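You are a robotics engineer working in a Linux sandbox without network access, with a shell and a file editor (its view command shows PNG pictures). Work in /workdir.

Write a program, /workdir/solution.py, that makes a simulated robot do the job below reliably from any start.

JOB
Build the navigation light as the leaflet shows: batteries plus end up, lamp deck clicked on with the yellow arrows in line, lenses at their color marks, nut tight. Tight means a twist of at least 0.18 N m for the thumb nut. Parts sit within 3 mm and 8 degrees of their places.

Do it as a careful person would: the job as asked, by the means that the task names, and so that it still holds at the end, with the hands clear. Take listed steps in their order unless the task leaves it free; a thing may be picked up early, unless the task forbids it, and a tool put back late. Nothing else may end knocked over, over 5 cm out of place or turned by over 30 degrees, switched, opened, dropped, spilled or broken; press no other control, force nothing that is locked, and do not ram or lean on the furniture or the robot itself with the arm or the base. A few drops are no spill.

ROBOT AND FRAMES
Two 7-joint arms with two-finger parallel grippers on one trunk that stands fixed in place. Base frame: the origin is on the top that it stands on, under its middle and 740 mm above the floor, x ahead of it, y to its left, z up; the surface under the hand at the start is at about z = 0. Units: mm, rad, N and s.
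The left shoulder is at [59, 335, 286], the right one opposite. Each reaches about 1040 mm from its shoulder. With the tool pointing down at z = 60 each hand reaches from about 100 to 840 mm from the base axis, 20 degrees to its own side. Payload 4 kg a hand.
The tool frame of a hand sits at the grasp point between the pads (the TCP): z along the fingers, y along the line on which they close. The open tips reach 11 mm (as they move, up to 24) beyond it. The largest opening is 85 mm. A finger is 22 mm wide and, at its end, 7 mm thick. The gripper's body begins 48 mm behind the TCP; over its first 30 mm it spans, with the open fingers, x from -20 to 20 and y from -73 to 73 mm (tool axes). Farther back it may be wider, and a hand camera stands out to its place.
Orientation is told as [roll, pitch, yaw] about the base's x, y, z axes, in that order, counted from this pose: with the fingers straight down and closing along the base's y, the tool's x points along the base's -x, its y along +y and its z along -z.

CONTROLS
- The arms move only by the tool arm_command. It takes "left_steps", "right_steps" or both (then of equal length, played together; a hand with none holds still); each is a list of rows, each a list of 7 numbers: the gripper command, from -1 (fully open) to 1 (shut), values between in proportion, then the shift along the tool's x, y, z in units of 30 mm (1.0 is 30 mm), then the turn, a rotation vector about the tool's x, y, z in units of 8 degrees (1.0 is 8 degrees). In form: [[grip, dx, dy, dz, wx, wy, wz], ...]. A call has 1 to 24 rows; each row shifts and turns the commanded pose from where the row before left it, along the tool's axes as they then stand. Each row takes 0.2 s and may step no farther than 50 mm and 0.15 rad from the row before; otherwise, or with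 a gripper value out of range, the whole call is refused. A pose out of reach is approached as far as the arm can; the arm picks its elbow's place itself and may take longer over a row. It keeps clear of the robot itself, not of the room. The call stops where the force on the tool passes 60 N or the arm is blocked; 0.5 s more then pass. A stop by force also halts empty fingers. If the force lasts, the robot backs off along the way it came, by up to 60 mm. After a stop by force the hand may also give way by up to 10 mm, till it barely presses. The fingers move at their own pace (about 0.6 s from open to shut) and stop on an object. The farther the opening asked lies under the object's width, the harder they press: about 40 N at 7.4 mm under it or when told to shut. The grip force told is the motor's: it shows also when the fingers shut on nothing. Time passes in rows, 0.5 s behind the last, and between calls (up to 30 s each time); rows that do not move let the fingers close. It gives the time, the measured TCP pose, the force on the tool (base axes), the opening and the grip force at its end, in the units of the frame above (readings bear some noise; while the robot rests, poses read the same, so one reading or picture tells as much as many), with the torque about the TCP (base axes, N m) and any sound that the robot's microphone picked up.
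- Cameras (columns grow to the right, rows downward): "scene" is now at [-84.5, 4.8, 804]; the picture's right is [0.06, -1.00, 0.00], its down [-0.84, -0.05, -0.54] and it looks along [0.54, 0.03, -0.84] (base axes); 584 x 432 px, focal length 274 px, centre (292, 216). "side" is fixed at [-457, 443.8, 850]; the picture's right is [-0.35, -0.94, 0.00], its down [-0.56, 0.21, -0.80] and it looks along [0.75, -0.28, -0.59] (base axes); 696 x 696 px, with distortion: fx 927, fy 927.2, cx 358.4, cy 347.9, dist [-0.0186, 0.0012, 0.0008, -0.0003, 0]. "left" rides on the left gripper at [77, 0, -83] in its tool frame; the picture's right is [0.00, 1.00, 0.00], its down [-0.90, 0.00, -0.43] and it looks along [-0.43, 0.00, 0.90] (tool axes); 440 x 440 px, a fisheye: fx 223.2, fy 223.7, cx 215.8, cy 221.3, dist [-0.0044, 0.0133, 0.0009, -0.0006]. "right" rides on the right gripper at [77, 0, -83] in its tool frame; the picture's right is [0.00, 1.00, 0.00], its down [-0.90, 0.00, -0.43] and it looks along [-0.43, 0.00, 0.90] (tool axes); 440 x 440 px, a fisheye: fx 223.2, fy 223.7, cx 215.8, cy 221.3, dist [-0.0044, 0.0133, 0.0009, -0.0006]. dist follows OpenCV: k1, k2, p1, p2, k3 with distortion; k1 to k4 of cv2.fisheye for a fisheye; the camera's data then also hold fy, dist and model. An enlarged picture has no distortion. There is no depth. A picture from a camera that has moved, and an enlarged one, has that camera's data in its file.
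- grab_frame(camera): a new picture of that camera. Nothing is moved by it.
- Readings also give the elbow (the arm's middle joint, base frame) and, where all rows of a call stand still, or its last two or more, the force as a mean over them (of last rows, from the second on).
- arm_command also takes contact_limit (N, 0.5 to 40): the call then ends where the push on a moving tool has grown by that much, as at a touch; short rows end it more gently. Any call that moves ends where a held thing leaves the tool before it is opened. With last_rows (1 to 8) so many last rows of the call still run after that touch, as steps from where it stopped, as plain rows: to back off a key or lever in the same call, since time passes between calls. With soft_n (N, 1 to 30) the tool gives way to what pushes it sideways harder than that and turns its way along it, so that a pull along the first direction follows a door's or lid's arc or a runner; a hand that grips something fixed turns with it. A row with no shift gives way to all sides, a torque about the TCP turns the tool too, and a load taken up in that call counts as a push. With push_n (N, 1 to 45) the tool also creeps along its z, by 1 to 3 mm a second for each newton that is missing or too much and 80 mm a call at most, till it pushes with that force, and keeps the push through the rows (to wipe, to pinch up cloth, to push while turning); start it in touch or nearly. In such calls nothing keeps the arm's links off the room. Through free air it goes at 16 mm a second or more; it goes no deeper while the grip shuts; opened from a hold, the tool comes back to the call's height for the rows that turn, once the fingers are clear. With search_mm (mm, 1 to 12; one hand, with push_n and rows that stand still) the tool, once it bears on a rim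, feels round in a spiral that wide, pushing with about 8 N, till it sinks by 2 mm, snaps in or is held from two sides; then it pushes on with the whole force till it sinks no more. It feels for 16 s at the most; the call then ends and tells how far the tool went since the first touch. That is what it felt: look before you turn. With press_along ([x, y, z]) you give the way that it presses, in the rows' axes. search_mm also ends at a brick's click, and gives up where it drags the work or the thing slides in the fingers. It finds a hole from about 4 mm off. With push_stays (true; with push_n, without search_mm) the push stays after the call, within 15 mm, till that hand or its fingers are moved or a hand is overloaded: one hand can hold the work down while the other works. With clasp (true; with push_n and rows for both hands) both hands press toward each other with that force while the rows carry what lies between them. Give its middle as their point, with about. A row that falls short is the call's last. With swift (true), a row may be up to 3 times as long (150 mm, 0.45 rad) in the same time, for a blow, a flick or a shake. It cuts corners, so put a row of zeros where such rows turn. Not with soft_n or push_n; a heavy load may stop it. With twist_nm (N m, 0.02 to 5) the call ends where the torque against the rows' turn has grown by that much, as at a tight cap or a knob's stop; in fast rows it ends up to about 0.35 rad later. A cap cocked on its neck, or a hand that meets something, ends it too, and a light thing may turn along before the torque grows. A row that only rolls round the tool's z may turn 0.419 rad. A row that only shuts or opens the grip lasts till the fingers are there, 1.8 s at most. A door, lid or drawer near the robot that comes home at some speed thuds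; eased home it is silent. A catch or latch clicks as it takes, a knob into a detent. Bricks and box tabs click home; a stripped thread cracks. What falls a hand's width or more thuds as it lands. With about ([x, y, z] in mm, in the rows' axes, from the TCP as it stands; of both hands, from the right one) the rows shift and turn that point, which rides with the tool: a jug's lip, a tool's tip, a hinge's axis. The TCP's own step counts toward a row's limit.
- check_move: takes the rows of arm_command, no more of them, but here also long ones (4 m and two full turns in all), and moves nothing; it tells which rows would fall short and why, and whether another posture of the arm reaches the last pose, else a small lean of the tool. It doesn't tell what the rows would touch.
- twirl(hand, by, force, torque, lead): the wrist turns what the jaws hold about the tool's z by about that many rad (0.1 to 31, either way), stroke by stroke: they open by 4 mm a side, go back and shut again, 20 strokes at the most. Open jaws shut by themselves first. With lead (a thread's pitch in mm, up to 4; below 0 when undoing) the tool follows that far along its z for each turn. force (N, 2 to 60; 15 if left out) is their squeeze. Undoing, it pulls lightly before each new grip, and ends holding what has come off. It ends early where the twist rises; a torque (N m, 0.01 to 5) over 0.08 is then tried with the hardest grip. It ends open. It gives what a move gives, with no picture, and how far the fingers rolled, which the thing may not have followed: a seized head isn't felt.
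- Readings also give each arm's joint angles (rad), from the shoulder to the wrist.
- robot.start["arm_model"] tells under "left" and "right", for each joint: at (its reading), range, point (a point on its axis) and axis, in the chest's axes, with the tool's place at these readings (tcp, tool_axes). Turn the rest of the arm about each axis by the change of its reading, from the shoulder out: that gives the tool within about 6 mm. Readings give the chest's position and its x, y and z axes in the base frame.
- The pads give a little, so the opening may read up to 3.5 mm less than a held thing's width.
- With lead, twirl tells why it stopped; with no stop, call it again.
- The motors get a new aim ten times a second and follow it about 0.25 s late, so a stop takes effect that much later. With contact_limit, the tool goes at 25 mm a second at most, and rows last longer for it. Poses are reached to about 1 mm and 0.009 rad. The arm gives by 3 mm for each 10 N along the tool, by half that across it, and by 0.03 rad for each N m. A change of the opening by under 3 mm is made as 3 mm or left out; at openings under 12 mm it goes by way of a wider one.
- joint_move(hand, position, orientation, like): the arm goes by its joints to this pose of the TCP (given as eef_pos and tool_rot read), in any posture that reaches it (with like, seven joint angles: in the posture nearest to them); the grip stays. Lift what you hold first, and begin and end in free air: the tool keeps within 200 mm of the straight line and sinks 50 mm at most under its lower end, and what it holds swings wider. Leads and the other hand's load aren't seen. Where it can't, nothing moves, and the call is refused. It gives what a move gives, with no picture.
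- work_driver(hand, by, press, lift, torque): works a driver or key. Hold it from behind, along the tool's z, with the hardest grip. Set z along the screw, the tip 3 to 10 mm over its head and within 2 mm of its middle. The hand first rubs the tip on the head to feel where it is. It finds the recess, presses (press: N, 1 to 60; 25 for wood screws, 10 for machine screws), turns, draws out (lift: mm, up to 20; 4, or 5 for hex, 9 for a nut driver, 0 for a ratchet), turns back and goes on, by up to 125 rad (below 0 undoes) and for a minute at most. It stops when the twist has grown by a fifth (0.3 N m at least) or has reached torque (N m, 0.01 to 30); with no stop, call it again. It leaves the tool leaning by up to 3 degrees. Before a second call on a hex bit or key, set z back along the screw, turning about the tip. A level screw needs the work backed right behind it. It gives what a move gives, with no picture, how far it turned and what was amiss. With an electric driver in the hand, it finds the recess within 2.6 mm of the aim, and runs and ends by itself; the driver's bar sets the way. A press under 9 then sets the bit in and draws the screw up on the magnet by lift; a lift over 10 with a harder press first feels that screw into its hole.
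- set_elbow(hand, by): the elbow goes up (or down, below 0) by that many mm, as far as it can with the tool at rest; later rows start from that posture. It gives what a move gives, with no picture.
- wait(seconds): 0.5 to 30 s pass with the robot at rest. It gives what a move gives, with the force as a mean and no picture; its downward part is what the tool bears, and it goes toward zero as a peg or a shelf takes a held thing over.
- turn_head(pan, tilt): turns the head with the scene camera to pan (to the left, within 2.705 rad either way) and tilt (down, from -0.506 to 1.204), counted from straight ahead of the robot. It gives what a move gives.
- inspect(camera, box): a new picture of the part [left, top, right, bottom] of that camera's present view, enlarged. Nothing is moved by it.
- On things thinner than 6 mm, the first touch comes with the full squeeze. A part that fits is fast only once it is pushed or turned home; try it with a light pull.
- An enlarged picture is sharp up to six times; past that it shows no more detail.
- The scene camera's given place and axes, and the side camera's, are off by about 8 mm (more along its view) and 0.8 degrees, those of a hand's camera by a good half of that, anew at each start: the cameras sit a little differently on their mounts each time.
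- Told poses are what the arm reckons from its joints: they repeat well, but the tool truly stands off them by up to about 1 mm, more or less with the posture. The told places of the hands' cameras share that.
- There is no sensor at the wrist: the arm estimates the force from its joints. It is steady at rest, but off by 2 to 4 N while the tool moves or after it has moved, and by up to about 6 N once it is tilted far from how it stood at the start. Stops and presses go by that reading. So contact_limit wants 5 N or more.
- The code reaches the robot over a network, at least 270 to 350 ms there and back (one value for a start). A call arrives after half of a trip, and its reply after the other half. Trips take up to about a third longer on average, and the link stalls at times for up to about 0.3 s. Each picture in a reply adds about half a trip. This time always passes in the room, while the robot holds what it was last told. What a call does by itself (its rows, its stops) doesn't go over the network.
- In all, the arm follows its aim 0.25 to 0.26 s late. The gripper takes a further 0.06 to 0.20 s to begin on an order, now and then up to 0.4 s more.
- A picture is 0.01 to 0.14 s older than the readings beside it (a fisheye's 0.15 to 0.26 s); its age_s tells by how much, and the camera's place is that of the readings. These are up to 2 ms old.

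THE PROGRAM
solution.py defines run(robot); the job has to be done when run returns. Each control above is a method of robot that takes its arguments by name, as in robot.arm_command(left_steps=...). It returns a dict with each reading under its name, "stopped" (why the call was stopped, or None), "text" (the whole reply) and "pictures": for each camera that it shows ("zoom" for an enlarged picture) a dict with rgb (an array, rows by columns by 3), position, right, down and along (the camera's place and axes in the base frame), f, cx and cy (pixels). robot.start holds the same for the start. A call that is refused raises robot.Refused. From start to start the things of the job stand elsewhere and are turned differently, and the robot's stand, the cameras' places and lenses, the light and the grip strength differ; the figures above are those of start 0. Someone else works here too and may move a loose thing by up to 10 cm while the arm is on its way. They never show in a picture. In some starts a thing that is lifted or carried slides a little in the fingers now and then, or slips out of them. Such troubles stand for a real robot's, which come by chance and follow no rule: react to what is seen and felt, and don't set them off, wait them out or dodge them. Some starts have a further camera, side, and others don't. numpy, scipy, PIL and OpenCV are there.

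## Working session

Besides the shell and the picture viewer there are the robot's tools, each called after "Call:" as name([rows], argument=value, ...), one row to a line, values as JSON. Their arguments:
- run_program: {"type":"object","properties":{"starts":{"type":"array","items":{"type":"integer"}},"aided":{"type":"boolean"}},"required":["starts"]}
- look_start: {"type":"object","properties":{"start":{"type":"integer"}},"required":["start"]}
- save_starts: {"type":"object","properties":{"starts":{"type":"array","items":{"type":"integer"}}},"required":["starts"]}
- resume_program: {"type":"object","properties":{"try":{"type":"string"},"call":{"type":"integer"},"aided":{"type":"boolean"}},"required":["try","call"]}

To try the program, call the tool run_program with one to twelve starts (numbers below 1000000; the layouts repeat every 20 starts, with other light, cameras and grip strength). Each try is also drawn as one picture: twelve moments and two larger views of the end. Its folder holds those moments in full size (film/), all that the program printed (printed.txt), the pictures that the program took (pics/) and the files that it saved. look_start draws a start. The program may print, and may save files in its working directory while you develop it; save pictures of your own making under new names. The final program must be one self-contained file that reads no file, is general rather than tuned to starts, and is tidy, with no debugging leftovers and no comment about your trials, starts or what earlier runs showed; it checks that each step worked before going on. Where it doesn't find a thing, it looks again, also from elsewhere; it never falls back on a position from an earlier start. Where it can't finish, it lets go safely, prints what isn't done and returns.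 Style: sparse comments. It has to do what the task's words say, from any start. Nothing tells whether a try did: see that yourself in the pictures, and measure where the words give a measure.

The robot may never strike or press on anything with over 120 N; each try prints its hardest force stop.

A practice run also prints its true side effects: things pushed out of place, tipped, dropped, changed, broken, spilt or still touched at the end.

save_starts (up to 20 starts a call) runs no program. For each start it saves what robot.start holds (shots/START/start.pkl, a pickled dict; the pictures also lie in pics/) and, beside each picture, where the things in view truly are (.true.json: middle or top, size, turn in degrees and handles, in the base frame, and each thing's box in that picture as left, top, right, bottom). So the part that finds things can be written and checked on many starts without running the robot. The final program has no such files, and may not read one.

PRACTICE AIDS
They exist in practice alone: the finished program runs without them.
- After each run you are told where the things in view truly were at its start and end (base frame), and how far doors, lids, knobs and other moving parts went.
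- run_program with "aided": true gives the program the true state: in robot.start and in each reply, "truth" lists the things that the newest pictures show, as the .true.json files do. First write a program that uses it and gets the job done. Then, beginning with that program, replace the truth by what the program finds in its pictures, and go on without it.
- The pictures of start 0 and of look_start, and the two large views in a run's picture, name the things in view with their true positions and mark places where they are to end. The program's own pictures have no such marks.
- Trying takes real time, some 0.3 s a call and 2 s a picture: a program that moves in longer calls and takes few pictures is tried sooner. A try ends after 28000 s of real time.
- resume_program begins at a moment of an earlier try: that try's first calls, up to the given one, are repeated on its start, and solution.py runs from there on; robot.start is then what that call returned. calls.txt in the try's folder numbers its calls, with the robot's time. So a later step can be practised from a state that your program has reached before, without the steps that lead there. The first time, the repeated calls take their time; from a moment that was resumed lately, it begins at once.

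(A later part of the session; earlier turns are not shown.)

```bash
cd /workdir; cat src/f_bench.py
```

```text
# ---------------------------------------------------------------- keeping track of the parts

MOUNT_SPREAD = np.array([5, 5, 5, 0.012, 0.012, 0.012])


class Part:
    """A loose thing. In a hand, in_hand is its pose in the tool frame and width the opening that it keeps."""

    def __init__(self, shape):
        self.shape, self.name = shape, shape.name
        self.pose = self.hand = self.in_hand = self.width = self.lost_near = None
        self.exact = False

    def lose(self, near):
        self.pose, self.hand, self.exact, self.lost_near = None, None, False, near

    @property
    def middle(self):
        return apply(self.pose, self.shape.centre)

    @property
    def body(self):
        return self.shape.shown(self.pose), self.pose

    @property
    def balls(self):
        return self.shape.placed_balls(self.pose)

    @property
    def top(self):
        return apply(self.pose, self.shape.hull)[:, 2].max()


class Bench(Rig):
    """The robot with its map of the table."""

    def __init__(self, robot):
        super().__init__(robot)
        self.parts = [Part(shape) for shape in SHAPES for _ in range(shape.count)]
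        self.base = next(part for part in self.parts if part.shape is BASE)

    def others(self, but=None):
        return [part for part in self.parts if part is not but and part.pose is not None]

    def bodies(self, but):
        """The parts that may hide, or stand behind, the one that is looked at."""
        return [part.body for part in self.others(but) if part.hand
                or (part.exact and np.linalg.norm(part.middle - but.middle) < 110 + part.shape.size)]

    def take_stock(self, views, wanted, lost=None):
        """Enters in the map those of the wanted parts that the views show, and gives them. The lost one may lie anyhow."""
        found = [(score, shape, pose, view) for view in views for shape in dict.fromkeys(part.shape for part in wanted)
                 for score, pose in detect(view, shape, lost is not None and shape is lost.shape)]
        fixed = [part for part in self.others() if part not in wanted or (part is self.base and part.shape is not BASE)]
        seen = []
        for score, shape, pose, view in sorted(found, key=lambda item: -item[0]):
            eye, middle = view.pose[:3, 3], apply(pose, shape.centre)
            free = [part for part in wanted if part.shape is shape and part not in seen]
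            outside = np.any(middle[:2] < self.room.low) or np.any(middle[:2] > self.room.high)
            if not free or score < (0.6 if outside else 0.47):
                continue
            known = [part for part in seen + fixed if part not in free]
            rays = unit(apply(pose, shape.hull[::5]) * 0.7 + middle * 0.3 - eye)
            if np.isfinite(cast([part.body for part in known], eye, rays)[0]).mean() > 0.55 or any(
                    np.linalg.norm((part.middle - middle)[:2]) < 0.4 * min(part.shape.size + shape.size, 100)
                    for part in known if not part.hand):
                continue
            part = min(free, key=lambda part: 45 if part.pose is None else np.linalg.norm(part.middle - middle))
            note(f"   seen {shape.name} {score:.2f} {P4(pose)} was {P4(part.pose)}")  # dbg
            part.pose, part.exact = pose, False
            seen.append(part)
            self.room.admit(middle)
        show(views[len(views) // 3], seen, "stock")  # dbg
        return seen

    def survey(self, lost=None):
        """Looks over the table from the head."""
        for hand in HANDS:
            if not self.held(hand):
                self.park(hand)
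        self.call("turn_head", pan=0.0, tilt=1.1)
        self.frames["scene"] = self.call("grab_frame", camera="scene")["pictures"]["scene"]
        if "scene" not in self.tints:
            self.picture("scene", (330, 0, 0), 250)
        if self.room.leaflet is None:
            self.room.leaflet = find_leaflet(self.view("scene", self.frames["scene"]))
            note("leaflet", P4(self.room.leaflet))  # dbg
        tiles = [(x, y, 0) for x in (110, 290, 490, 730) for y in (-400, -135, 135, 400)]
        return self.take_stock([self.picture("scene", tile, 150) for tile in tiles],
                               [part for part in self.parts if not part.hand], lost)

    def correct_survey(self, offset):
        """Shifts what only the head has seen by the error of its camera."""
        move, told = shift(*offset[:2]), camera_pose(self.frames["scene"])
        self.mounts["scene"] = inverse(told) @ move @ told @ self.mounts["scene"]
        for part in self.others():
            if not part.exact:
                part.pose = move @ part.pose
        if self.room.leaflet is not None:
            self.room.leaflet = move @ self.room.leaflet

    def vantage(self, hand, point, height, yaws=circle(12), leans=(0, 25 * DEG), aside=50):
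        """Plans for looking down at a point."""
        options = [(yaw, side, lean) for yaw in yaws for lean in leans for side in (circle(4) if lean else [0])]
        tracks = [[shift(*point) @ turn(z=yaw + side) @ turn(y=lean) @ turn(z=-side) @ DOWN @ shift(-aside, 0, -height)]
                  for yaw, side, lean in options]
        return self.plans(hand, tracks, np.array([8 * lean ** 2 for _, _, lean in options]))

    def idle(self, hand):
        return 0.8 * (np.abs(self.joints(OTHER[hand]) - PARK)[:6].max() > 0.15)

    def look_down(self, point, hands):
        """Brings a hand's camera high over a point; gives that hand, or None."""
        for plan in sorted((plan for hand in hands for plan in self.vantage(hand, point, 250, aside=-10)[:2]),
                           key=lambda plan: plan.cost + self.idle(plan.hand)):
            try:
                self.start(plan)
            except Setback:
                continue
            return plan.hand
        return None

    def search(self, part):
        """Looks for a part: near its last place, then from the head, then all over the table."""
        if part.pose is not None:
            part.lose(part.middle)
        near = part.lost_near
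        note("search", part.name, near)  # dbg
        hands = [hand for hand in HANDS if self.held(hand)] or HANDS
        places = [(x, y) for x in (300, 500, 110, 700) for y in (390, 130, -130, -390)]
        for place in [near] * (near is not None) + [None] + places:
            if place is None:
                self.survey(part)
            else:
                hand = self.look_down(np.r_[place[:2], 0], hands)
                if hand:
                    self.take_stock([self.picture(hand, np.r_[place[:2], 0], 190)], [part], part)
            if part.pose is not None:
                return
        raise Setback(f"the {part.name} is nowhere to be seen")

    def measure(self, part, hand, margin=14):
        """Refines the place of a part that rests on the table from a close picture; gives that picture, or None."""
        shape, others = part.shape, self.bodies(part)
        view = self.picture(hand, part.middle, min(shape.size, 60) + margin)

        def refined(pose, reach=2.7):
            pose, quality = fit(shape.shown(pose), pose, [view], reach=reach, others=others, frame=shift(*apply(pose, shape.centre)))
            return rate(view, shape, pose, quality, others), pose

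        guesses = [refined(part.pose)] + [refined(part.pose, 8)] * (not part.exact)
        if max(score for score, _ in guesses) < 0.72:
            guesses += [refined(part.pose, 12)] + [found for found in detect(view, shape, True, others)
                                                   if np.linalg.norm(apply(found[1], shape.centre) - part.middle) < 15 + margin]
        score, pose = max(guesses, key=lambda guess: guess[0])
        if shape in (NUT, LID) and abs(pose[2, 2]) > 0.9:
            score, pose = max(refined(pose), refined(shape.upturned(pose), 5.5), key=lambda guess: guess[0])
        if any(solid.mark for solid in shape.shown(pose)):
            spun = max((pose @ turn(z=spin) for spin in circle(60)), key=lambda spun: view.marks(shape, spun, others))
            if view.marks(shape, spun, others) > max(view.marks(shape, pose, others), 0) + 0.4:
                score, pose = refined(spun)
            if not part.exact or difference(pose, part.pose)[0] > 4:
                score *= view.marks(shape, pose, others) > -0.3 or LENSES[0] in shape.pieces
        note(f"   measure {part.name} {score:.2f} {P4(pose)} was {P4(part.pose)} {TRUE(self, part)}")  # dbg
        if score > 0.5:
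            part.pose, part.exact = pose, True
        show(view, [part], "measure", others)  # dbg
        return view if score > 0.5 else None

    def calibrate(self, hand):
        """Finds how the camera sits on its hand, from several views of the bare base; tells whether they agree."""
        base, views = self.base, []
        if base.pose is None:
            self.search(base)
        for yaw, height, aside in ((0, 190, 50), (80, 70, 10), (170, 60, 70), (260, 110, 20), (310, 150, 130)):
            yaws = (yaw + np.array([0, -25, 25, -50, 50])) * DEG
            plans = self.vantage(hand, base.middle, height, yaws, (0, 20 * DEG, 40 * DEG), aside)
            if not plans:
                continue
            self.start(plans[0])
            if views:
                views.append(self.picture(hand, base.middle, 68))
                continue
            if not self.take_stock([self.picture(hand, base.middle, 150)], [base]):
                self.search(base)
                return False
            views.append(self.measure(base, hand))
            if views[0] is None:
                return False
        if len(views) < 3:
            return False
        pose, quality = fit(BASE.solids, base.pose, views, reach=12, mount_spread=MOUNT_SPREAD)
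        fits = [fit(BASE.solids, pose, [view], reach=1.8) for view in views]
        note(f"calibrated {hand} q{quality:.2f} {P4(pose)} {[(round(difference(p, pose)[0], 2), round(q, 2)) for p, q in fits]} {views[0].mount[:3, 3]} {Rotation.from_matrix(views[0].mount[:3, :3]).as_rotvec() * 1000}".replace("np.float64", ""))  # dbg
        if any(difference(alone, pose)[0] > 1.2 or share < 0.6 * quality for alone, share in fits) or quality < 0.35:
            for view in views: base.pose = pose; show(view, [base], "cal")  # dbg
            return False
        self.mounts[hand], base.pose = views[0].mount, pose
        return True
```

```bash
cd /workdir; cat src/g_hands.py
```

```text
# ---------------------------------------------------------------- picking up and putting down

STANDOFF = 85
TIGHT = np.array([2, 2, 0.4, 0.006, 0.012, 0.015])
LOOSE = np.array([5, 2, 5, 0.01, 0.2, 0.1])


class Grasp:
    """The tool's pose on a part: fingertips at a level, closing along y of place, leaning about their lower corner."""

    def __init__(self, level, width, lean=0, flip=False, cost=0.0, edge=7.0, place=np.eye(4)):
        self.width, self.opening, self.cost = width, min(width + 18, 84), cost + abs(lean) / 25
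        corner = place @ shift(edge, 0, level + 3.5) @ turn(y=lean * DEG) @ shift(-7)
        self.pose = corner @ DOWN @ shift(z=3.5 - tip_reach(width)) @ turn(z=np.pi * flip)


def leaning(level, width, leans, **more):
    return [Grasp(level, width, lean, flip, **more) for lean in leans for flip in (False, True)]


def wall(radius, side, bearing=0):
    return turn(z=bearing * DEG) @ shift(radius) @ turn(z=side * np.pi / 2)


def building_grasps(shape):
    """The grasps in which a part is built in. A battery is held near the pads' edge, to clear its neighbours."""
    if shape is DECK:
        return [Grasp(50.8, 9, cost=0.4 * (1 + np.cos(spin)), place=turn(z=spin)) for spin in circle(18)]
    if shape in LENSES:
        return [Grasp(24, 5.5, cost=abs(bearing) / 25, place=wall(24.85, side, bearing))
                for bearing in (0, -20, 20) for side in (-1, 1)]
    if shape is SEAL:
        return [Grasp(2.5, 7, place=wall(27.1, side)) for side in (-1, 1)]
    if shape is BATTERY:
        return leaning(35, 14, [0], place=shift(6))
    return [Grasp(*{LAMP: (7, 17.5), LID: (8.3, 22), NUT: (5.5, 25.5)}[shape])]


def shifting_grasps(shape):
    """The grasps in which a part is moved or turned over on the table."""
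    if shape in LENSES:
        span = shape.solids[0].span
        chord, foot = 55.2 * np.sin(span), 24.45 * np.cos(span)
        return (building_grasps(shape) + [grasp for side in (-1, 1) for grasp in leaning(20, 5.5, (18, 35), place=wall(24.85, side))]
                + leaning(9, chord, (45,), edge=foot + 13.7, cost=1) + leaning(9, chord, (45,), edge=5 - foot, place=turn(z=np.pi), cost=1))
    if shape is SEAL:
        return [grasp for side in (-1, 1) for grasp in leaning(1.2, 7, (0, 6), place=wall(27.1, side))]
    if shape is BASE:
        return [grasp for spin in circle(12) for grasp in leaning(26, 50, (0, 15, 30), place=turn(z=spin))]
    upturned = shape.upturned(np.eye(4))
    return {BATTERY: leaning(30, 14, (0, 18, 33, 45)) + leaning(24, 14, (45,), place=upturned),
            DECK: leaning(51, 9, (0, 20)) + leaning(10, 61, (30, 42, 54, 66, 78, 90), edge=-2),
            LAMP: leaning(2, 17.5, (0, 20, 35, 45)),
            LID: leaning(8.3, 22, (0, 15, 30), edge=5) + leaning(4, 63, (38, 46, 54), edge=3, place=upturned),
            NUT: leaning(2, 25.5, (0, 20, 35, 45), edge=4) + leaning(1, 25.5, (45,), edge=4, place=upturned)}[shape]


def rests(shape):
    """The poses in which a part may be let go, the most upright first. From the tipped ones it falls upright."""
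    tipped = {DECK: [20], LID: [68, 74]}.get(shape, [])
    return sorted(shape.rests + [shape.resting(turn(y=pitch * DEG)) for pitch in tipped], key=tilt)


def twins(shape, pose):
    """A pose, and the upturned one if the part is the same that way."""
    return [pose, shape.upturned(pose)] if shape in (LAMP, *LENSES) and abs(pose[2, 2]) < 0.5 else [pose]


def spins(pose, free=True):
    """A pose, and if it is free to spin about its axis, the others that are as good."""
    if not free:
        return [pose]
    return [pose @ turn(z=heading(pose[2, :2]) * (abs(pose[2, 2]) < 0.9) + spin) for spin in circle(18)]


def spun_like(pose, like):
    relative = pose[:3, :3].T @ like[:3, :3]
    return pose @ turn(z=np.arctan2(relative[1, 0] - relative[0, 1], relative[0, 0] + relative[1, 1]))


def is_round(shape, building):
    return shape in (BATTERY, SEAL, LAMP, LID, NUT) or (shape is DECK and not building)


class Move:
    """A way to take a part with one hand and bring it to a goal, on the light (building) or on the table."""

    def __init__(self, grasp, tool, pick, goal, cost, building):
        self.hand, self.grasp, self.tool, self.pick = pick.hand, grasp, tool, pick
        self.goal, self.cost, self.building = goal, cost, building


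class Hands(Bench):
    """Takes parts from the table and sets them down."""

    def rise(self, part, pose):
        """How far a part is lifted from a pose to pass over the others."""
        hull = apply(pose, part.shape.hull)
        tops = [other.top for other in self.others(part) if np.linalg.norm((other.middle - hull.mean(0))[:2]) < 170]
        return max(max(tops + [50]) + 22 - hull[:, 2].min(), 25)

    def reachable(self, hand, tools, track, costs, opening, skip):
        usable = [i for i, tool in enumerate(tools) if tool[2, 2] < -0.25 and abs(tool[2, 1]) < 0.56]
        if not usable:
            return []
        costs = np.broadcast_to(costs, len(tools))[usable] + [3 * tools[i][2, 1] ** 2 for i in usable]
        plans = self.plans(hand, [track(tools[i]) for i in usable], costs, opening, skip)
        for plan in plans:
            plan.index = usable[plan.index]
        return plans

    def picks(self, part, building):
        """The best way to each grasp, as {(hand, grasp): (tool pose, plan)}."""
        grasps = building_grasps(part.shape) if building else shifting_grasps(part.shape)
        poses = [pose for twin in twins(part.shape, part.pose) for pose in spins(twin, is_round(part.shape, building))]
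        rise, best = self.rise(part, part.pose), {}
        for hand in HANDS:
            for opening in sorted({grasp.opening for grasp in grasps}):
                options = [(grasp, pose @ grasp.pose) for grasp in grasps if grasp.opening == opening for pose in poses]
                for plan in self.reachable(hand, [tool for _, tool in options],
                                           lambda tool: [tool @ shift(z=-STANDOFF), tool @ shift(z=-30), tool, shift(z=rise) @ tool],
                                           [grasp.cost + self.idle(hand) for grasp, _ in options], opening, [part]):
                    best.setdefault((hand, options[plan.index][0]), (options[plan.index][1], plan))
        return best

    def landings(self, hand, part, width, options, building, costs=0.0):
        """Plans for options of (goal of the part, tool's pose on the part)."""
        rise = self.rise(part, options[0][0])

        def track(tool):
            if building:
                return [shift(z=rise) @ tool @ shift(-45 - min(part.shape.size, 32)), shift(z=rise) @ tool, tool]
            return [shift(z=rise) @ tool, tool, tool @ shift(z=-60)]

        return self.reachable(hand, [goal @ on_part for goal, on_part in options], track, costs, width + 8,
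                              [part] + [self.base] * building)

    def free_to_spin(self, part, building):
        return is_round(part.shape, building) and not (building and part.shape is BATTERY)

    def best_move(self, part, picks, goals, building):
        moves = []
        for hand, width in dict.fromkeys((hand, grasp.width) for hand, grasp in picks):
            options = [(pose, grasp, goal) for picker, grasp in picks if (picker, grasp.width) == (hand, width)
                       for goal in goals for pose in spins(goal, self.free_to_spin(part, building))]
            costs = [picks[hand, grasp][1].cost for _, grasp, _ in options]
            if min(costs) < min([move.cost for move in moves], default=np.inf):
                for plan in self.landings(hand, part, width, [(pose, grasp.pose) for pose, grasp, _ in options], building, costs)[:1]:
                    _, grasp, goal = options[plan.index]
                    moves.append(Move(grasp, *picks[hand, grasp], goal, plan.cost, building))
        return min(moves, key=lambda move: move.cost, default=None)

    def free_spots(self, part):
        """Places with room round them that both arms reach well, the best first."""
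        spots = np.array([(x, y, 0) for x in range(220, 560, 15) for y in range(-300, 301, 15)], float)
        balls = np.vstack([other.balls for other in self.others(part)])
        room = (np.linalg.norm(spots[:, None, :2] - balls[:, :2], axis=2) - balls[:, 3]).min(1) - part.shape.size
        room = np.minimum(room, self.room.gap(spots[:, None] + (0, 0, 60), np.zeros(1)) - 90)
        merit = np.minimum(room, 60) - 0.15 * np.linalg.norm(spots - (340, 0, 0), axis=1)
        kept = []
        for i in np.argsort(-merit):
            if room[i] > 10 and all(np.linalg.norm(spots[i] - spot) > 60 for spot in kept):
                kept.append(spots[i])
        return kept[:8]

    def table_goals(self, part, spot, rest):
        if part is self.base:
            return [shift(*spot) @ turn(z=heading(part.pose[:, 0]) + yaw) for yaw in (0, -0.3, 0.3)]
        return [shift(*spot) @ turn(z=yaw) @ rest for yaw in (circle(12) if part.shape in LENSES or 0.1 < tilt(rest) < 3 else [0])]

    def shifting_move(self, part):
        """A move that leaves the part upright, or nearer to it, on a free spot."""
        picks, spots = self.picks(part, False), self.free_spots(part)
        for rest in rests(part.shape):
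            if tilt(rest) > tilt(part.pose) + 0.3:
                break
            moves = []
            for k, spot in enumerate(spots):
                move = self.best_move(part, picks, self.table_goals(part, spot, rest), False)
                if move:
                    move.cost += 0.4 * k
                    moves.append(move)
                    if len(moves) == 3:
                        break
            if moves:
                return min(moves, key=lambda move: move.cost)
        return None

    def pick(self, part, choose):
        """Looks at a part and takes it, by the move that choose gives."""
        for _ in range(7):
            if part.pose is None:
                self.search(part)
            move = choose()
            if move is None:
                raise Setback(f"no hand reaches the {part.name}")
            hand, standoff = move.hand, move.tool @ shift(z=-STANDOFF)
            note(f"pick {part.name} {hand} {move.building} cost {move.cost:.2f} tool {P4(move.tool @ DOWN)} goal {P4(move.goal)}")  # dbg
            distance, angle = difference(standoff, self.pose(hand))
            if distance < 45 and angle < 0.5 and np.abs(move.pick.postures[0] - self.joints(hand)).max() < 0.6:
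                self.opening[hand] = move.grasp.opening
                self.glide(hand, standoff)
            else:
                self.start(move.pick)
                self.grip(hand, move.grasp.opening)
            if not self.measure(part, hand, 26):
                self.search(part)
                continue
            planned = move.tool @ inverse(move.grasp.pose)
            part.pose = max(twins(part.shape, part.pose), key=lambda pose: pose[:3, 2] @ planned[:3, 2])
            if is_round(part.shape, move.building):
                part.pose = spun_like(part.pose, planned)
            tool = part.pose @ move.grasp.pose
            distance, angle = difference(tool, move.tool)
            if distance < 14 and angle < 0.3:
                self.take(part, hand, tool, move.grasp)
                return move
        raise Setback(f"the {part.name} does not keep its place")

    def approach(self, hand, goal, way, **options):
        """Moves to a pose over the last stretch way, making up for what the arm lags across it."""
        if not self.glide(hand, shift(*-way) @ goal, step=18):
            return False
        lag = (self.pose(hand) - goal)[:3, 3]
        lag -= unit(way) * (lag @ unit(way))
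        return self.glide(hand, shift(*-np.clip(lag, -1, 1)) @ goal, step=5, **options)

    def hover(self, hand, goal, tolerance):
        """Comes down to a pose, again if need be, till what the arm lags is made up for; tells whether the way was free."""
        aim = goal
        for _ in range(5):
            self.glide(hand, shift(z=6) @ aim, step=18)
            if not self.glide(hand, aim, step=3, contact_limit=9):
                return False
            miss = (goal - self.pose(hand))[:3, 3]
            if np.linalg.norm(miss[:2]) < tolerance:
                break
            aim = shift(*0.8 * np.clip(miss, -1.5, 1.5)) @ aim
        return True

    def take(self, part, hand, tool, grasp):
        if not self.approach(hand, tool, 32 * tool[:3, 2], contact_limit=9) and difference(tool, self.pose(hand))[0] > 2:
            self.glide(hand, self.pose(hand) @ shift(z=-STANDOFF))
            raise Setback(f"the fingers met something over the {part.name}")
        width = self.grip(hand, 0.0)
        if abs(width - grasp.width + 0.7) > 3:
            self.grip(hand, grasp.opening)
            self.glide(hand, self.aim[hand] @ shift(z=-STANDOFF))
            raise Setback(f"the fingers missed the {part.name}")
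        off_centre = (inverse(self.pose(hand)) @ tool)[1, 3]
        part.hand, part.width = hand, width
        part.in_hand = shift(y=-off_centre) @ inverse(self.pose(hand)) @ part.pose
        self.glide(hand, shift(z=self.rise(part, part.pose)) @ self.aim[hand], step=20)

    def check_grip(self, part):
        """Measures how a part sits in the fingers; tells whether it was made out."""
        hand, shape = part.hand, part.shape
        view, tool, others = self.picture(hand, part.middle, shape.size + 14), self.pose(hand), self.bodies(part)
        frame = tool @ shift(z=tip_reach(self.width(hand)) - 6)

        def fitted(start, spread, reach, handicap):
            pose, quality = fit(shape.shown(start), start, [view], spread, reach, others, frame)
            note(f"   grip {part.name} q{quality:.2f} {REL(frame, part.pose, pose)} {TRUE(self, part) if not handicap else ''}")  # dbg
            return quality - handicap, pose

        guesses = [fitted(part.pose, TIGHT, 2.7, 0), fitted(part.pose, LOOSE, 5.5, 0.13)]
        if shape in (NUT, LID):
            guesses.append(fitted(shape.upturned(part.pose), TIGHT, 4, 0.1))
        if max(quality for quality, _ in guesses) < 0.4:
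            guesses += [fitted(frame @ shift(z=slide) @ turn(y=pitch * DEG) @ inverse(frame) @ part.pose, LOOSE, 4, 0.2)
                        for slide in (0, 6) for pitch in (-24, -12, 0, 12, 24)]
        quality, pose = max(guesses, key=lambda guess: guess[0])
        if quality > 0.2:
            part.pose, part.in_hand = pose, inverse(tool) @ pose
        show(view, [part], "grip", others)  # dbg
        return quality > 0.2

    def carry(self, part, goal, building):
        """Brings a held part over its goal."""
        hand = part.hand
        options = [(pose, inverse(part.in_hand)) for pose in spins(goal, self.free_to_spin(part, building))]
        part.hand = None
        plans = self.landings(hand, part, part.width, options, building)
        part.hand = hand
        if not plans:
            raise Setback(f"the {part.name} cannot be brought to its place")
        self.start(plans[0])

    def release(self, part, back=60.0):
        hand = part.hand
        part.hand = None
        self.grip(hand, np.clip(part.width + (7 if part.width < 20 else 14), 12.2, 85))
        self.glide(hand, self.aim[hand] @ shift(z=-back), step=15)

    def set_down(self, part, goal):
        hand = part.hand
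        self.carry(part, goal, False)
        before = part.in_hand
        self.check_grip(part)
        if difference(before, part.in_hand)[1] > 0.1:
            self.carry(part, goal, False)
        if is_round(part.shape, False):
            goal = spun_like(goal, part.pose)
        tool = goal @ inverse(part.in_hand)
        self.glide(hand, shift(z=14) @ tool, step=18)
        self.glide(hand, shift(z=-1) @ tool, step=3, contact_limit=6)
        self.release(part)
        if not any(abs(tilt(goal) - tilt(rest)) < 0.1 for rest in part.shape.rests):
            foot = min(apply(goal, part.shape.hull), key=lambda point: point[2])
            goal = shift(*foot[:2]) @ turn(z=heading(goal[:2, 2])) @ shift(-31)
        part.pose, part.exact = goal, False

    def put_aside(self, part):
        """Sets a held part down on a free spot, as upright as it can."""
        for goal in (goal for rest in rests(part.shape) for spot in self.free_spots(part)[:4]
                     for goal in self.table_goals(part, spot, rest)):
            try:
                return self.set_down(part, goal)
            except Setback:
                if not part.hand:
                    raise
        raise Setback(f"there is no place to put the {part.name}")

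    def back_off(self, hand):
        """Lifts a hand, with what it holds, clear of the parts round it."""
        part, tool = self.held(hand), self.pose(hand)
        lowest = (apply(tool, self.body(hand)[:, :3])[:, 2] - self.body(hand)[:, 3]).min()
        tops = [other.top for other in self.others(part) if np.linalg.norm((other.middle - tool[:3, 3])[:2]) < 170]
        if lowest < max(tops + [50]) + 12:
            self.aim[hand] = tool
            self.glide(hand, shift(z=max(tops + [50]) + 22 - lowest) @ tool, step=12)
```

```bash
cd /workdir; n=$(grep -n "thumb nut height" runs/032_start30/log.txt | head -1 | cut -d: -f1); tail -n +$((n-6)) runs/032_start30/log.txt | cut -c1-330
```

```text
   grip thumb nut q0.44 [-2.1 -0.1 8.3|180.0 -0.1 -1.0] 
  #345 [628.6] arm_c l  p[266.7, -152.1, 187.7] r[-0.003, 0.002, 2.215] F[-1.9, 1.6, -0.3] Tz0.23 w25.9/44.0  
  #346 [630.0] arm_c l {'contact_limit': 9} p[266.6, -152.3, 175.2] r[-0.003, 0.002, 2.215] F[-0.8, 0.2, -0.2] Tz0.23 w25.9/44.0  
  #347 [631.0] arm_c l  p[266.6, -152.3, 175.0] r[-0.003, 0.002, 2.215] F[-0.7, 0.2, -0.3] Tz0.23 w25.9/43.9  
  #348 [632.2] arm_c l {'contact_limit': 9} p[266.3, -151.9, 169.4] r[-0.003, 0.0, 2.215] F[-0.6, -0.1, 0.2] Tz0.23 w25.9/43.6  
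  #349 [634.2] arm_c l {'contact_limit': 7} p[265.9, -152.3, 159.7] r[-0.002, 0.0, 2.213] F[-1.1, 1.9, 0.3] Tz0.26 w25.9/43.8 STOP:stopped in row 5 (left hand): the force on the tool changed by as much as was asked; the commanded pose now li 
   thumb nut height 6.1 off [-0.06 -0.36]
  #350 [635.8] arm_c l {'push_n': 10} p[265.8, -152.5, 159.7] r[-0.002, 0.002, 2.215] F[-2.4, 5.1, 10.7] Tz0.28 w25.9/43.9  
   thumb nut height 6.1 off [-0.13 -0.61]
  #351 [682.2] twirl l {'by': np.float64(10.579085680618837), 'lead': 1.0, 'force': 15, 'torque': 0.25} p[267.1, -153.0, 157.7] r[0.012, -0.005, 1.065] F[-1.0, 1.5, 1.4] Tz0.3 w38.9/0.2  fingers rolled: 10.577 | strokes: 5
  #352 [730.4] twirl l {'by': np.float64(10.579085680618837), 'lead': 1.0, 'force': 15, 'torque': 0.25} p[267.2, -152.3, 156.6] r[0.007, 0.004, -0.086] F[-0.7, 1.6, -0.5] Tz0.41 w38.9/0.2  fingers rolled: 10.577 | strokes: 5
  #353 [776.4] twirl l {'by': np.float64(10.579085680618837), 'lead': 1.0, 'force': 15, 'torque': 0.25} p[266.8, -151.8, 155.8] r[0.014, 0.014, -1.244] F[-1.0, 0.8, -0.1] Tz0.19 w38.9/0.1  fingers rolled: 10.577 | strokes: 4
  #354 [777.5] arm_c l  p[266.9, -151.8, 155.9] r[0.014, 0.014, -1.244] F[-0.9, 0.7, -0.1] Tz0.19 w38.9/0.1  
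  #355 [781.5] arm_c l  p[267.2, -152.1, 155.3] r[-0.017, 0.002, 2.819] F[-1.5, 1.5, -1.3] Tz0.11 w38.9/0.0  
   measure base 0.81 (267.1 -150.2 -0.0|y24.6 t0.0) was (266.2 -151.5 -0.0|y27.0 t0.0) TRUE d[ 0.2  0.5 46.2] y-66.0 t0
  #357 [784.0] arm_c l  p[266.9, -149.9, 153.3] r[-0.002, -0.005, 2.717] F[-1.2, -0.1, 0.5] Tz0.26 w38.9/0.1  
  #358 [785.4] arm_c l  p[266.5, -150.5, 153.5] r[0.0, -0.005, 2.717] F[-2.1, -2.0, 0.6] Tz0.21 w25.6/43.6  
  #359 [786.9] arm_c l {'push_n': 16} p[266.8, -151.3, 153.1] r[0.005, -0.003, 2.716] F[-5.6, 2.0, 16.9] Tz0.25 w25.6/43.6  
  #360 [792.7] arm_c l {'push_n': 16, 'twist_nm': 0.38} p[267.9, -151.5, 151.8] r[-0.009, 0.002, 0.424] F[-1.9, 1.4, 14.7] Tz0.17 w25.2/43.9  
   stroke 2.29 [('base', [266.0, -152.0, 22.0], -66.0), (' nut', [266.0, -152.0, 132.0], -82.0)]
  #361 [794.5] arm_c l  p[267.9, -151.5, 151.7] r[-0.008, 0.002, 0.423] F[-1.4, 1.1, 0.3] Tz0.12 w38.5/0.1  
  #362 [798.3] arm_c l  p[266.8, -149.9, 142.4] r[-0.002, 0.002, -2.63] F[-1.6, 0.9, 0.1] Tz0.37 w38.5/0.0  
   measure base 0.82 (267.2 -150.3 -0.0|y24.1 t0.0) was (267.1 -150.2 -0.0|y24.6 t0.0) TRUE d[ 1.1  1.8 46.2] y-66.0 t0
  #364 [801.0] arm_c l  p[267.7, -150.2, 153.8] r[0.004, -0.002, -2.73] F[-0.4, 1.1, -0.2] Tz0.05 w38.5/0.1  
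  #365 [802.4] arm_c l  p[267.6, -151.1, 153.7] r[0.004, -0.002, -2.73] F[-0.6, 0.0, -0.1] Tz0.04 w25.2/43.7  
  #366 [804.0] arm_c l {'push_n': 16} p[267.8, -151.2, 153.5] r[0.007, -0.004, -2.73] F[-2.9, 1.4, 16.2] Tz0.07 w25.2/43.4  
  #367 [811.0] arm_c l {'push_n': 16, 'twist_nm': 0.38} p[267.3, -152.5, 153.0] r[0.002, 0.012, 1.255] F[-2.2, 2.4, 16.8] Tz0.27 w25.2/43.5  
   stroke 2.3 [('base', [266.0, -152.0, 22.0], -66.0), (' nut', [266.0, -152.0, 132.0], 147.0)]
  #368 [812.6] arm_c l  p[267.3, -152.4, 152.9] r[0.0, 0.012, 1.251] F[-0.8, 1.4, 0.4] Tz0.21 w38.2/0.1  
  #369 [815.8] arm_c l  p[267.4, -150.1, 143.3] r[0.001, 0.0, -2.433] F[-0.3, 1.1, 1.6] Tz0.27 w38.2/0.0  
   measure base 0.84 (267.1 -150.4 -0.0|y24.2 t0.0) was (267.2 -150.3 -0.0|y24.1 t0.0) TRUE d[ 1.2  1.7 46.2] y-66.0 t0
  #371 [818.5] arm_c l  p[267.6, -151.1, 154.2] r[-0.002, -0.003, -2.54] F[-1.1, 1.7, -0.1] Tz0.01 w38.2/0.2  
  #372 [819.8] arm_c l  p[267.6, -151.0, 154.0] r[0.0, -0.003, -2.538] F[0.3, -0.5, 0.6] Tz0.12 w25.6/43.7  
  #373 [821.4] arm_c l {'push_n': 16} p[267.8, -151.2, 153.8] r[0.003, -0.007, -2.538] F[-3.2, 1.1, 15.7] Tz0.12 w25.6/43.7  
  #374 [825.2] arm_c l {'push_n': 16, 'twist_nm': 0.38} p[267.7, -151.2, 152.6] r[0.005, 0.0, 2.777] F[-0.8, 1.3, 1.4] Tz0.01 w25.6/43.6 STOP:stopped in row 11 (left hand): the torque grew by the amount asked; the commanded pose is now the measured one 
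   stroke 0.97 [('base', [267.0, -151.0, 22.0], -65.0), (' nut', [267.0, -151.0, 132.0], 93.0)]
  #375 [826.4] arm_c l  p[267.6, -151.5, 152.5] r[0.005, 0.0, 2.784] F[-0.5, -1.0, 0.6] Tz0.06 w38.9/0.1  
  #376 [828.5] arm_c l  p[267.6, -151.9, 152.9] r[0.002, -0.01, -2.205] F[-0.9, -0.5, 0.4] Tz0.29 w38.9/0.0  
   measure base 0.82 (267.7 -149.9 -0.0|y24.6 t0.0) was (267.1 -150.4 -0.0|y24.2 t0.0) TRUE d[ 1.1  0.6 46.2] y-65.0 t0
  #378 [830.9] arm_c l  p[267.4, -150.0, 153.7] r[0.002, -0.002, -2.299] F[-1.0, 1.8, 0.1] Tz0.15 w38.9/0.1  
  #379 [832.1] arm_c l  p[267.7, -150.4, 154.1] r[0.002, -0.002, -2.299] F[-0.4, 0.5, 0.2] Tz0.15 w25.2/43.7  
  #380 [833.7] arm_c l {'push_n': 16} p[267.8, -150.5, 154.1] r[0.002, -0.004, -2.299] F[-3.4, 4.1, 16.8] Tz0.15 w25.2/43.3  
  #381 [835.0] arm_c l {'push_n': 16, 'twist_nm': 0.38} p[267.7, -150.2, 153.6] r[-0.002, -0.005, -2.402] F[-1.6, 1.4, 0.8] Tz0.12 w25.2/43.9 STOP:stopped in row 3 (left hand): the torque grew by the amount asked; the commanded pose is now the measured one 
   stroke 0.1 [('base', [266.0, -151.0, 22.0], -63.0), (' nut', [266.0, -151.0, 132.0], 89.0)]
  #382 [836.2] arm_c l  p[267.7, -150.3, 153.6] r[-0.004, -0.005, -2.402] F[-1.4, 0.4, 0.8] Tz0.18 w38.5/0.0  
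  #383 [837.2] arm_c l  p[267.8, -150.8, 153.0] r[0.002, -0.003, -2.124] F[-1.1, 0.7, 0.6] Tz0.13 w38.5/0.0  
   measure base 0.82 (267.2 -150.3 -0.0|y27.2 t0.0) was (267.7 -149.9 -0.0|y24.6 t0.0) TRUE d[ 1.7  1.1 46.2] y-63.0 t0
  #385 [839.9] arm_c l  p[267.8, -151.1, 153.6] r[0.0, -0.005, -2.227] F[-0.9, 1.4, -0.4] Tz0.18 w38.5/0.1  
  #386 [841.3] arm_c l  p[267.5, -150.9, 153.8] r[0.0, -0.005, -2.227] F[-2.4, 2.5, 0.3] Tz0.18 w25.6/43.5  
  #387 [842.9] arm_c l {'push_n': 16} p[267.5, -151.1, 153.7] r[0.0, -0.007, -2.227] F[-4.5, 5.2, 16.4] Tz0.15 w25.6/44.0  
  #388 [844.3] arm_c l {'push_n': 16, 'twist_nm': 0.38} p[267.2, -150.9, 151.9] r[0.002, -0.003, -2.405] F[-0.2, 1.3, 0.4] Tz0.12 w25.2/44.0 STOP:stopped in row 4 (left hand): the torque grew by the amount asked; the commanded pose is now the measured one 
   stroke 0.18 [('base', [267.0, -151.0, 22.0], -61.0), (' nut', [267.0, -151.0, 132.0], 89.0)]
  #389 [845.5] arm_c l  p[267.2, -150.9, 151.9] r[0.003, -0.003, -2.405] F[0.3, 0.4, 0.3] Tz0.19 w38.5/0.0  
  #390 [847.1] arm_c l  p[267.1, -150.8, 212.2] r[0.003, -0.003, -2.405] F[-0.5, 0.7, -0.4] Tz0.13 w38.5/0.0  
   measure base 0.85 (267.3 -149.0 -0.0|y28.3 t0.0) was (267.2 -150.3 -0.0|y27.2 t0.0) TRUE d[ 0.2  0.7 46.2] y-61.0 t0
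   confirm thumb nut q0.77 (0.0 -0.7 1.1|y0.0 t0.2) TRUE d[0.7 1.4 0.6] y89.0 t0
STATE 392 12
  #393 [854.6] joint l  p[511.1, 328.4, 643.6] r[0.749, 0.286, -1.864] F[-2.6, 1.2, -1.4] Tz-0.06 w38.5/0.0  
END 854.6 1156
```

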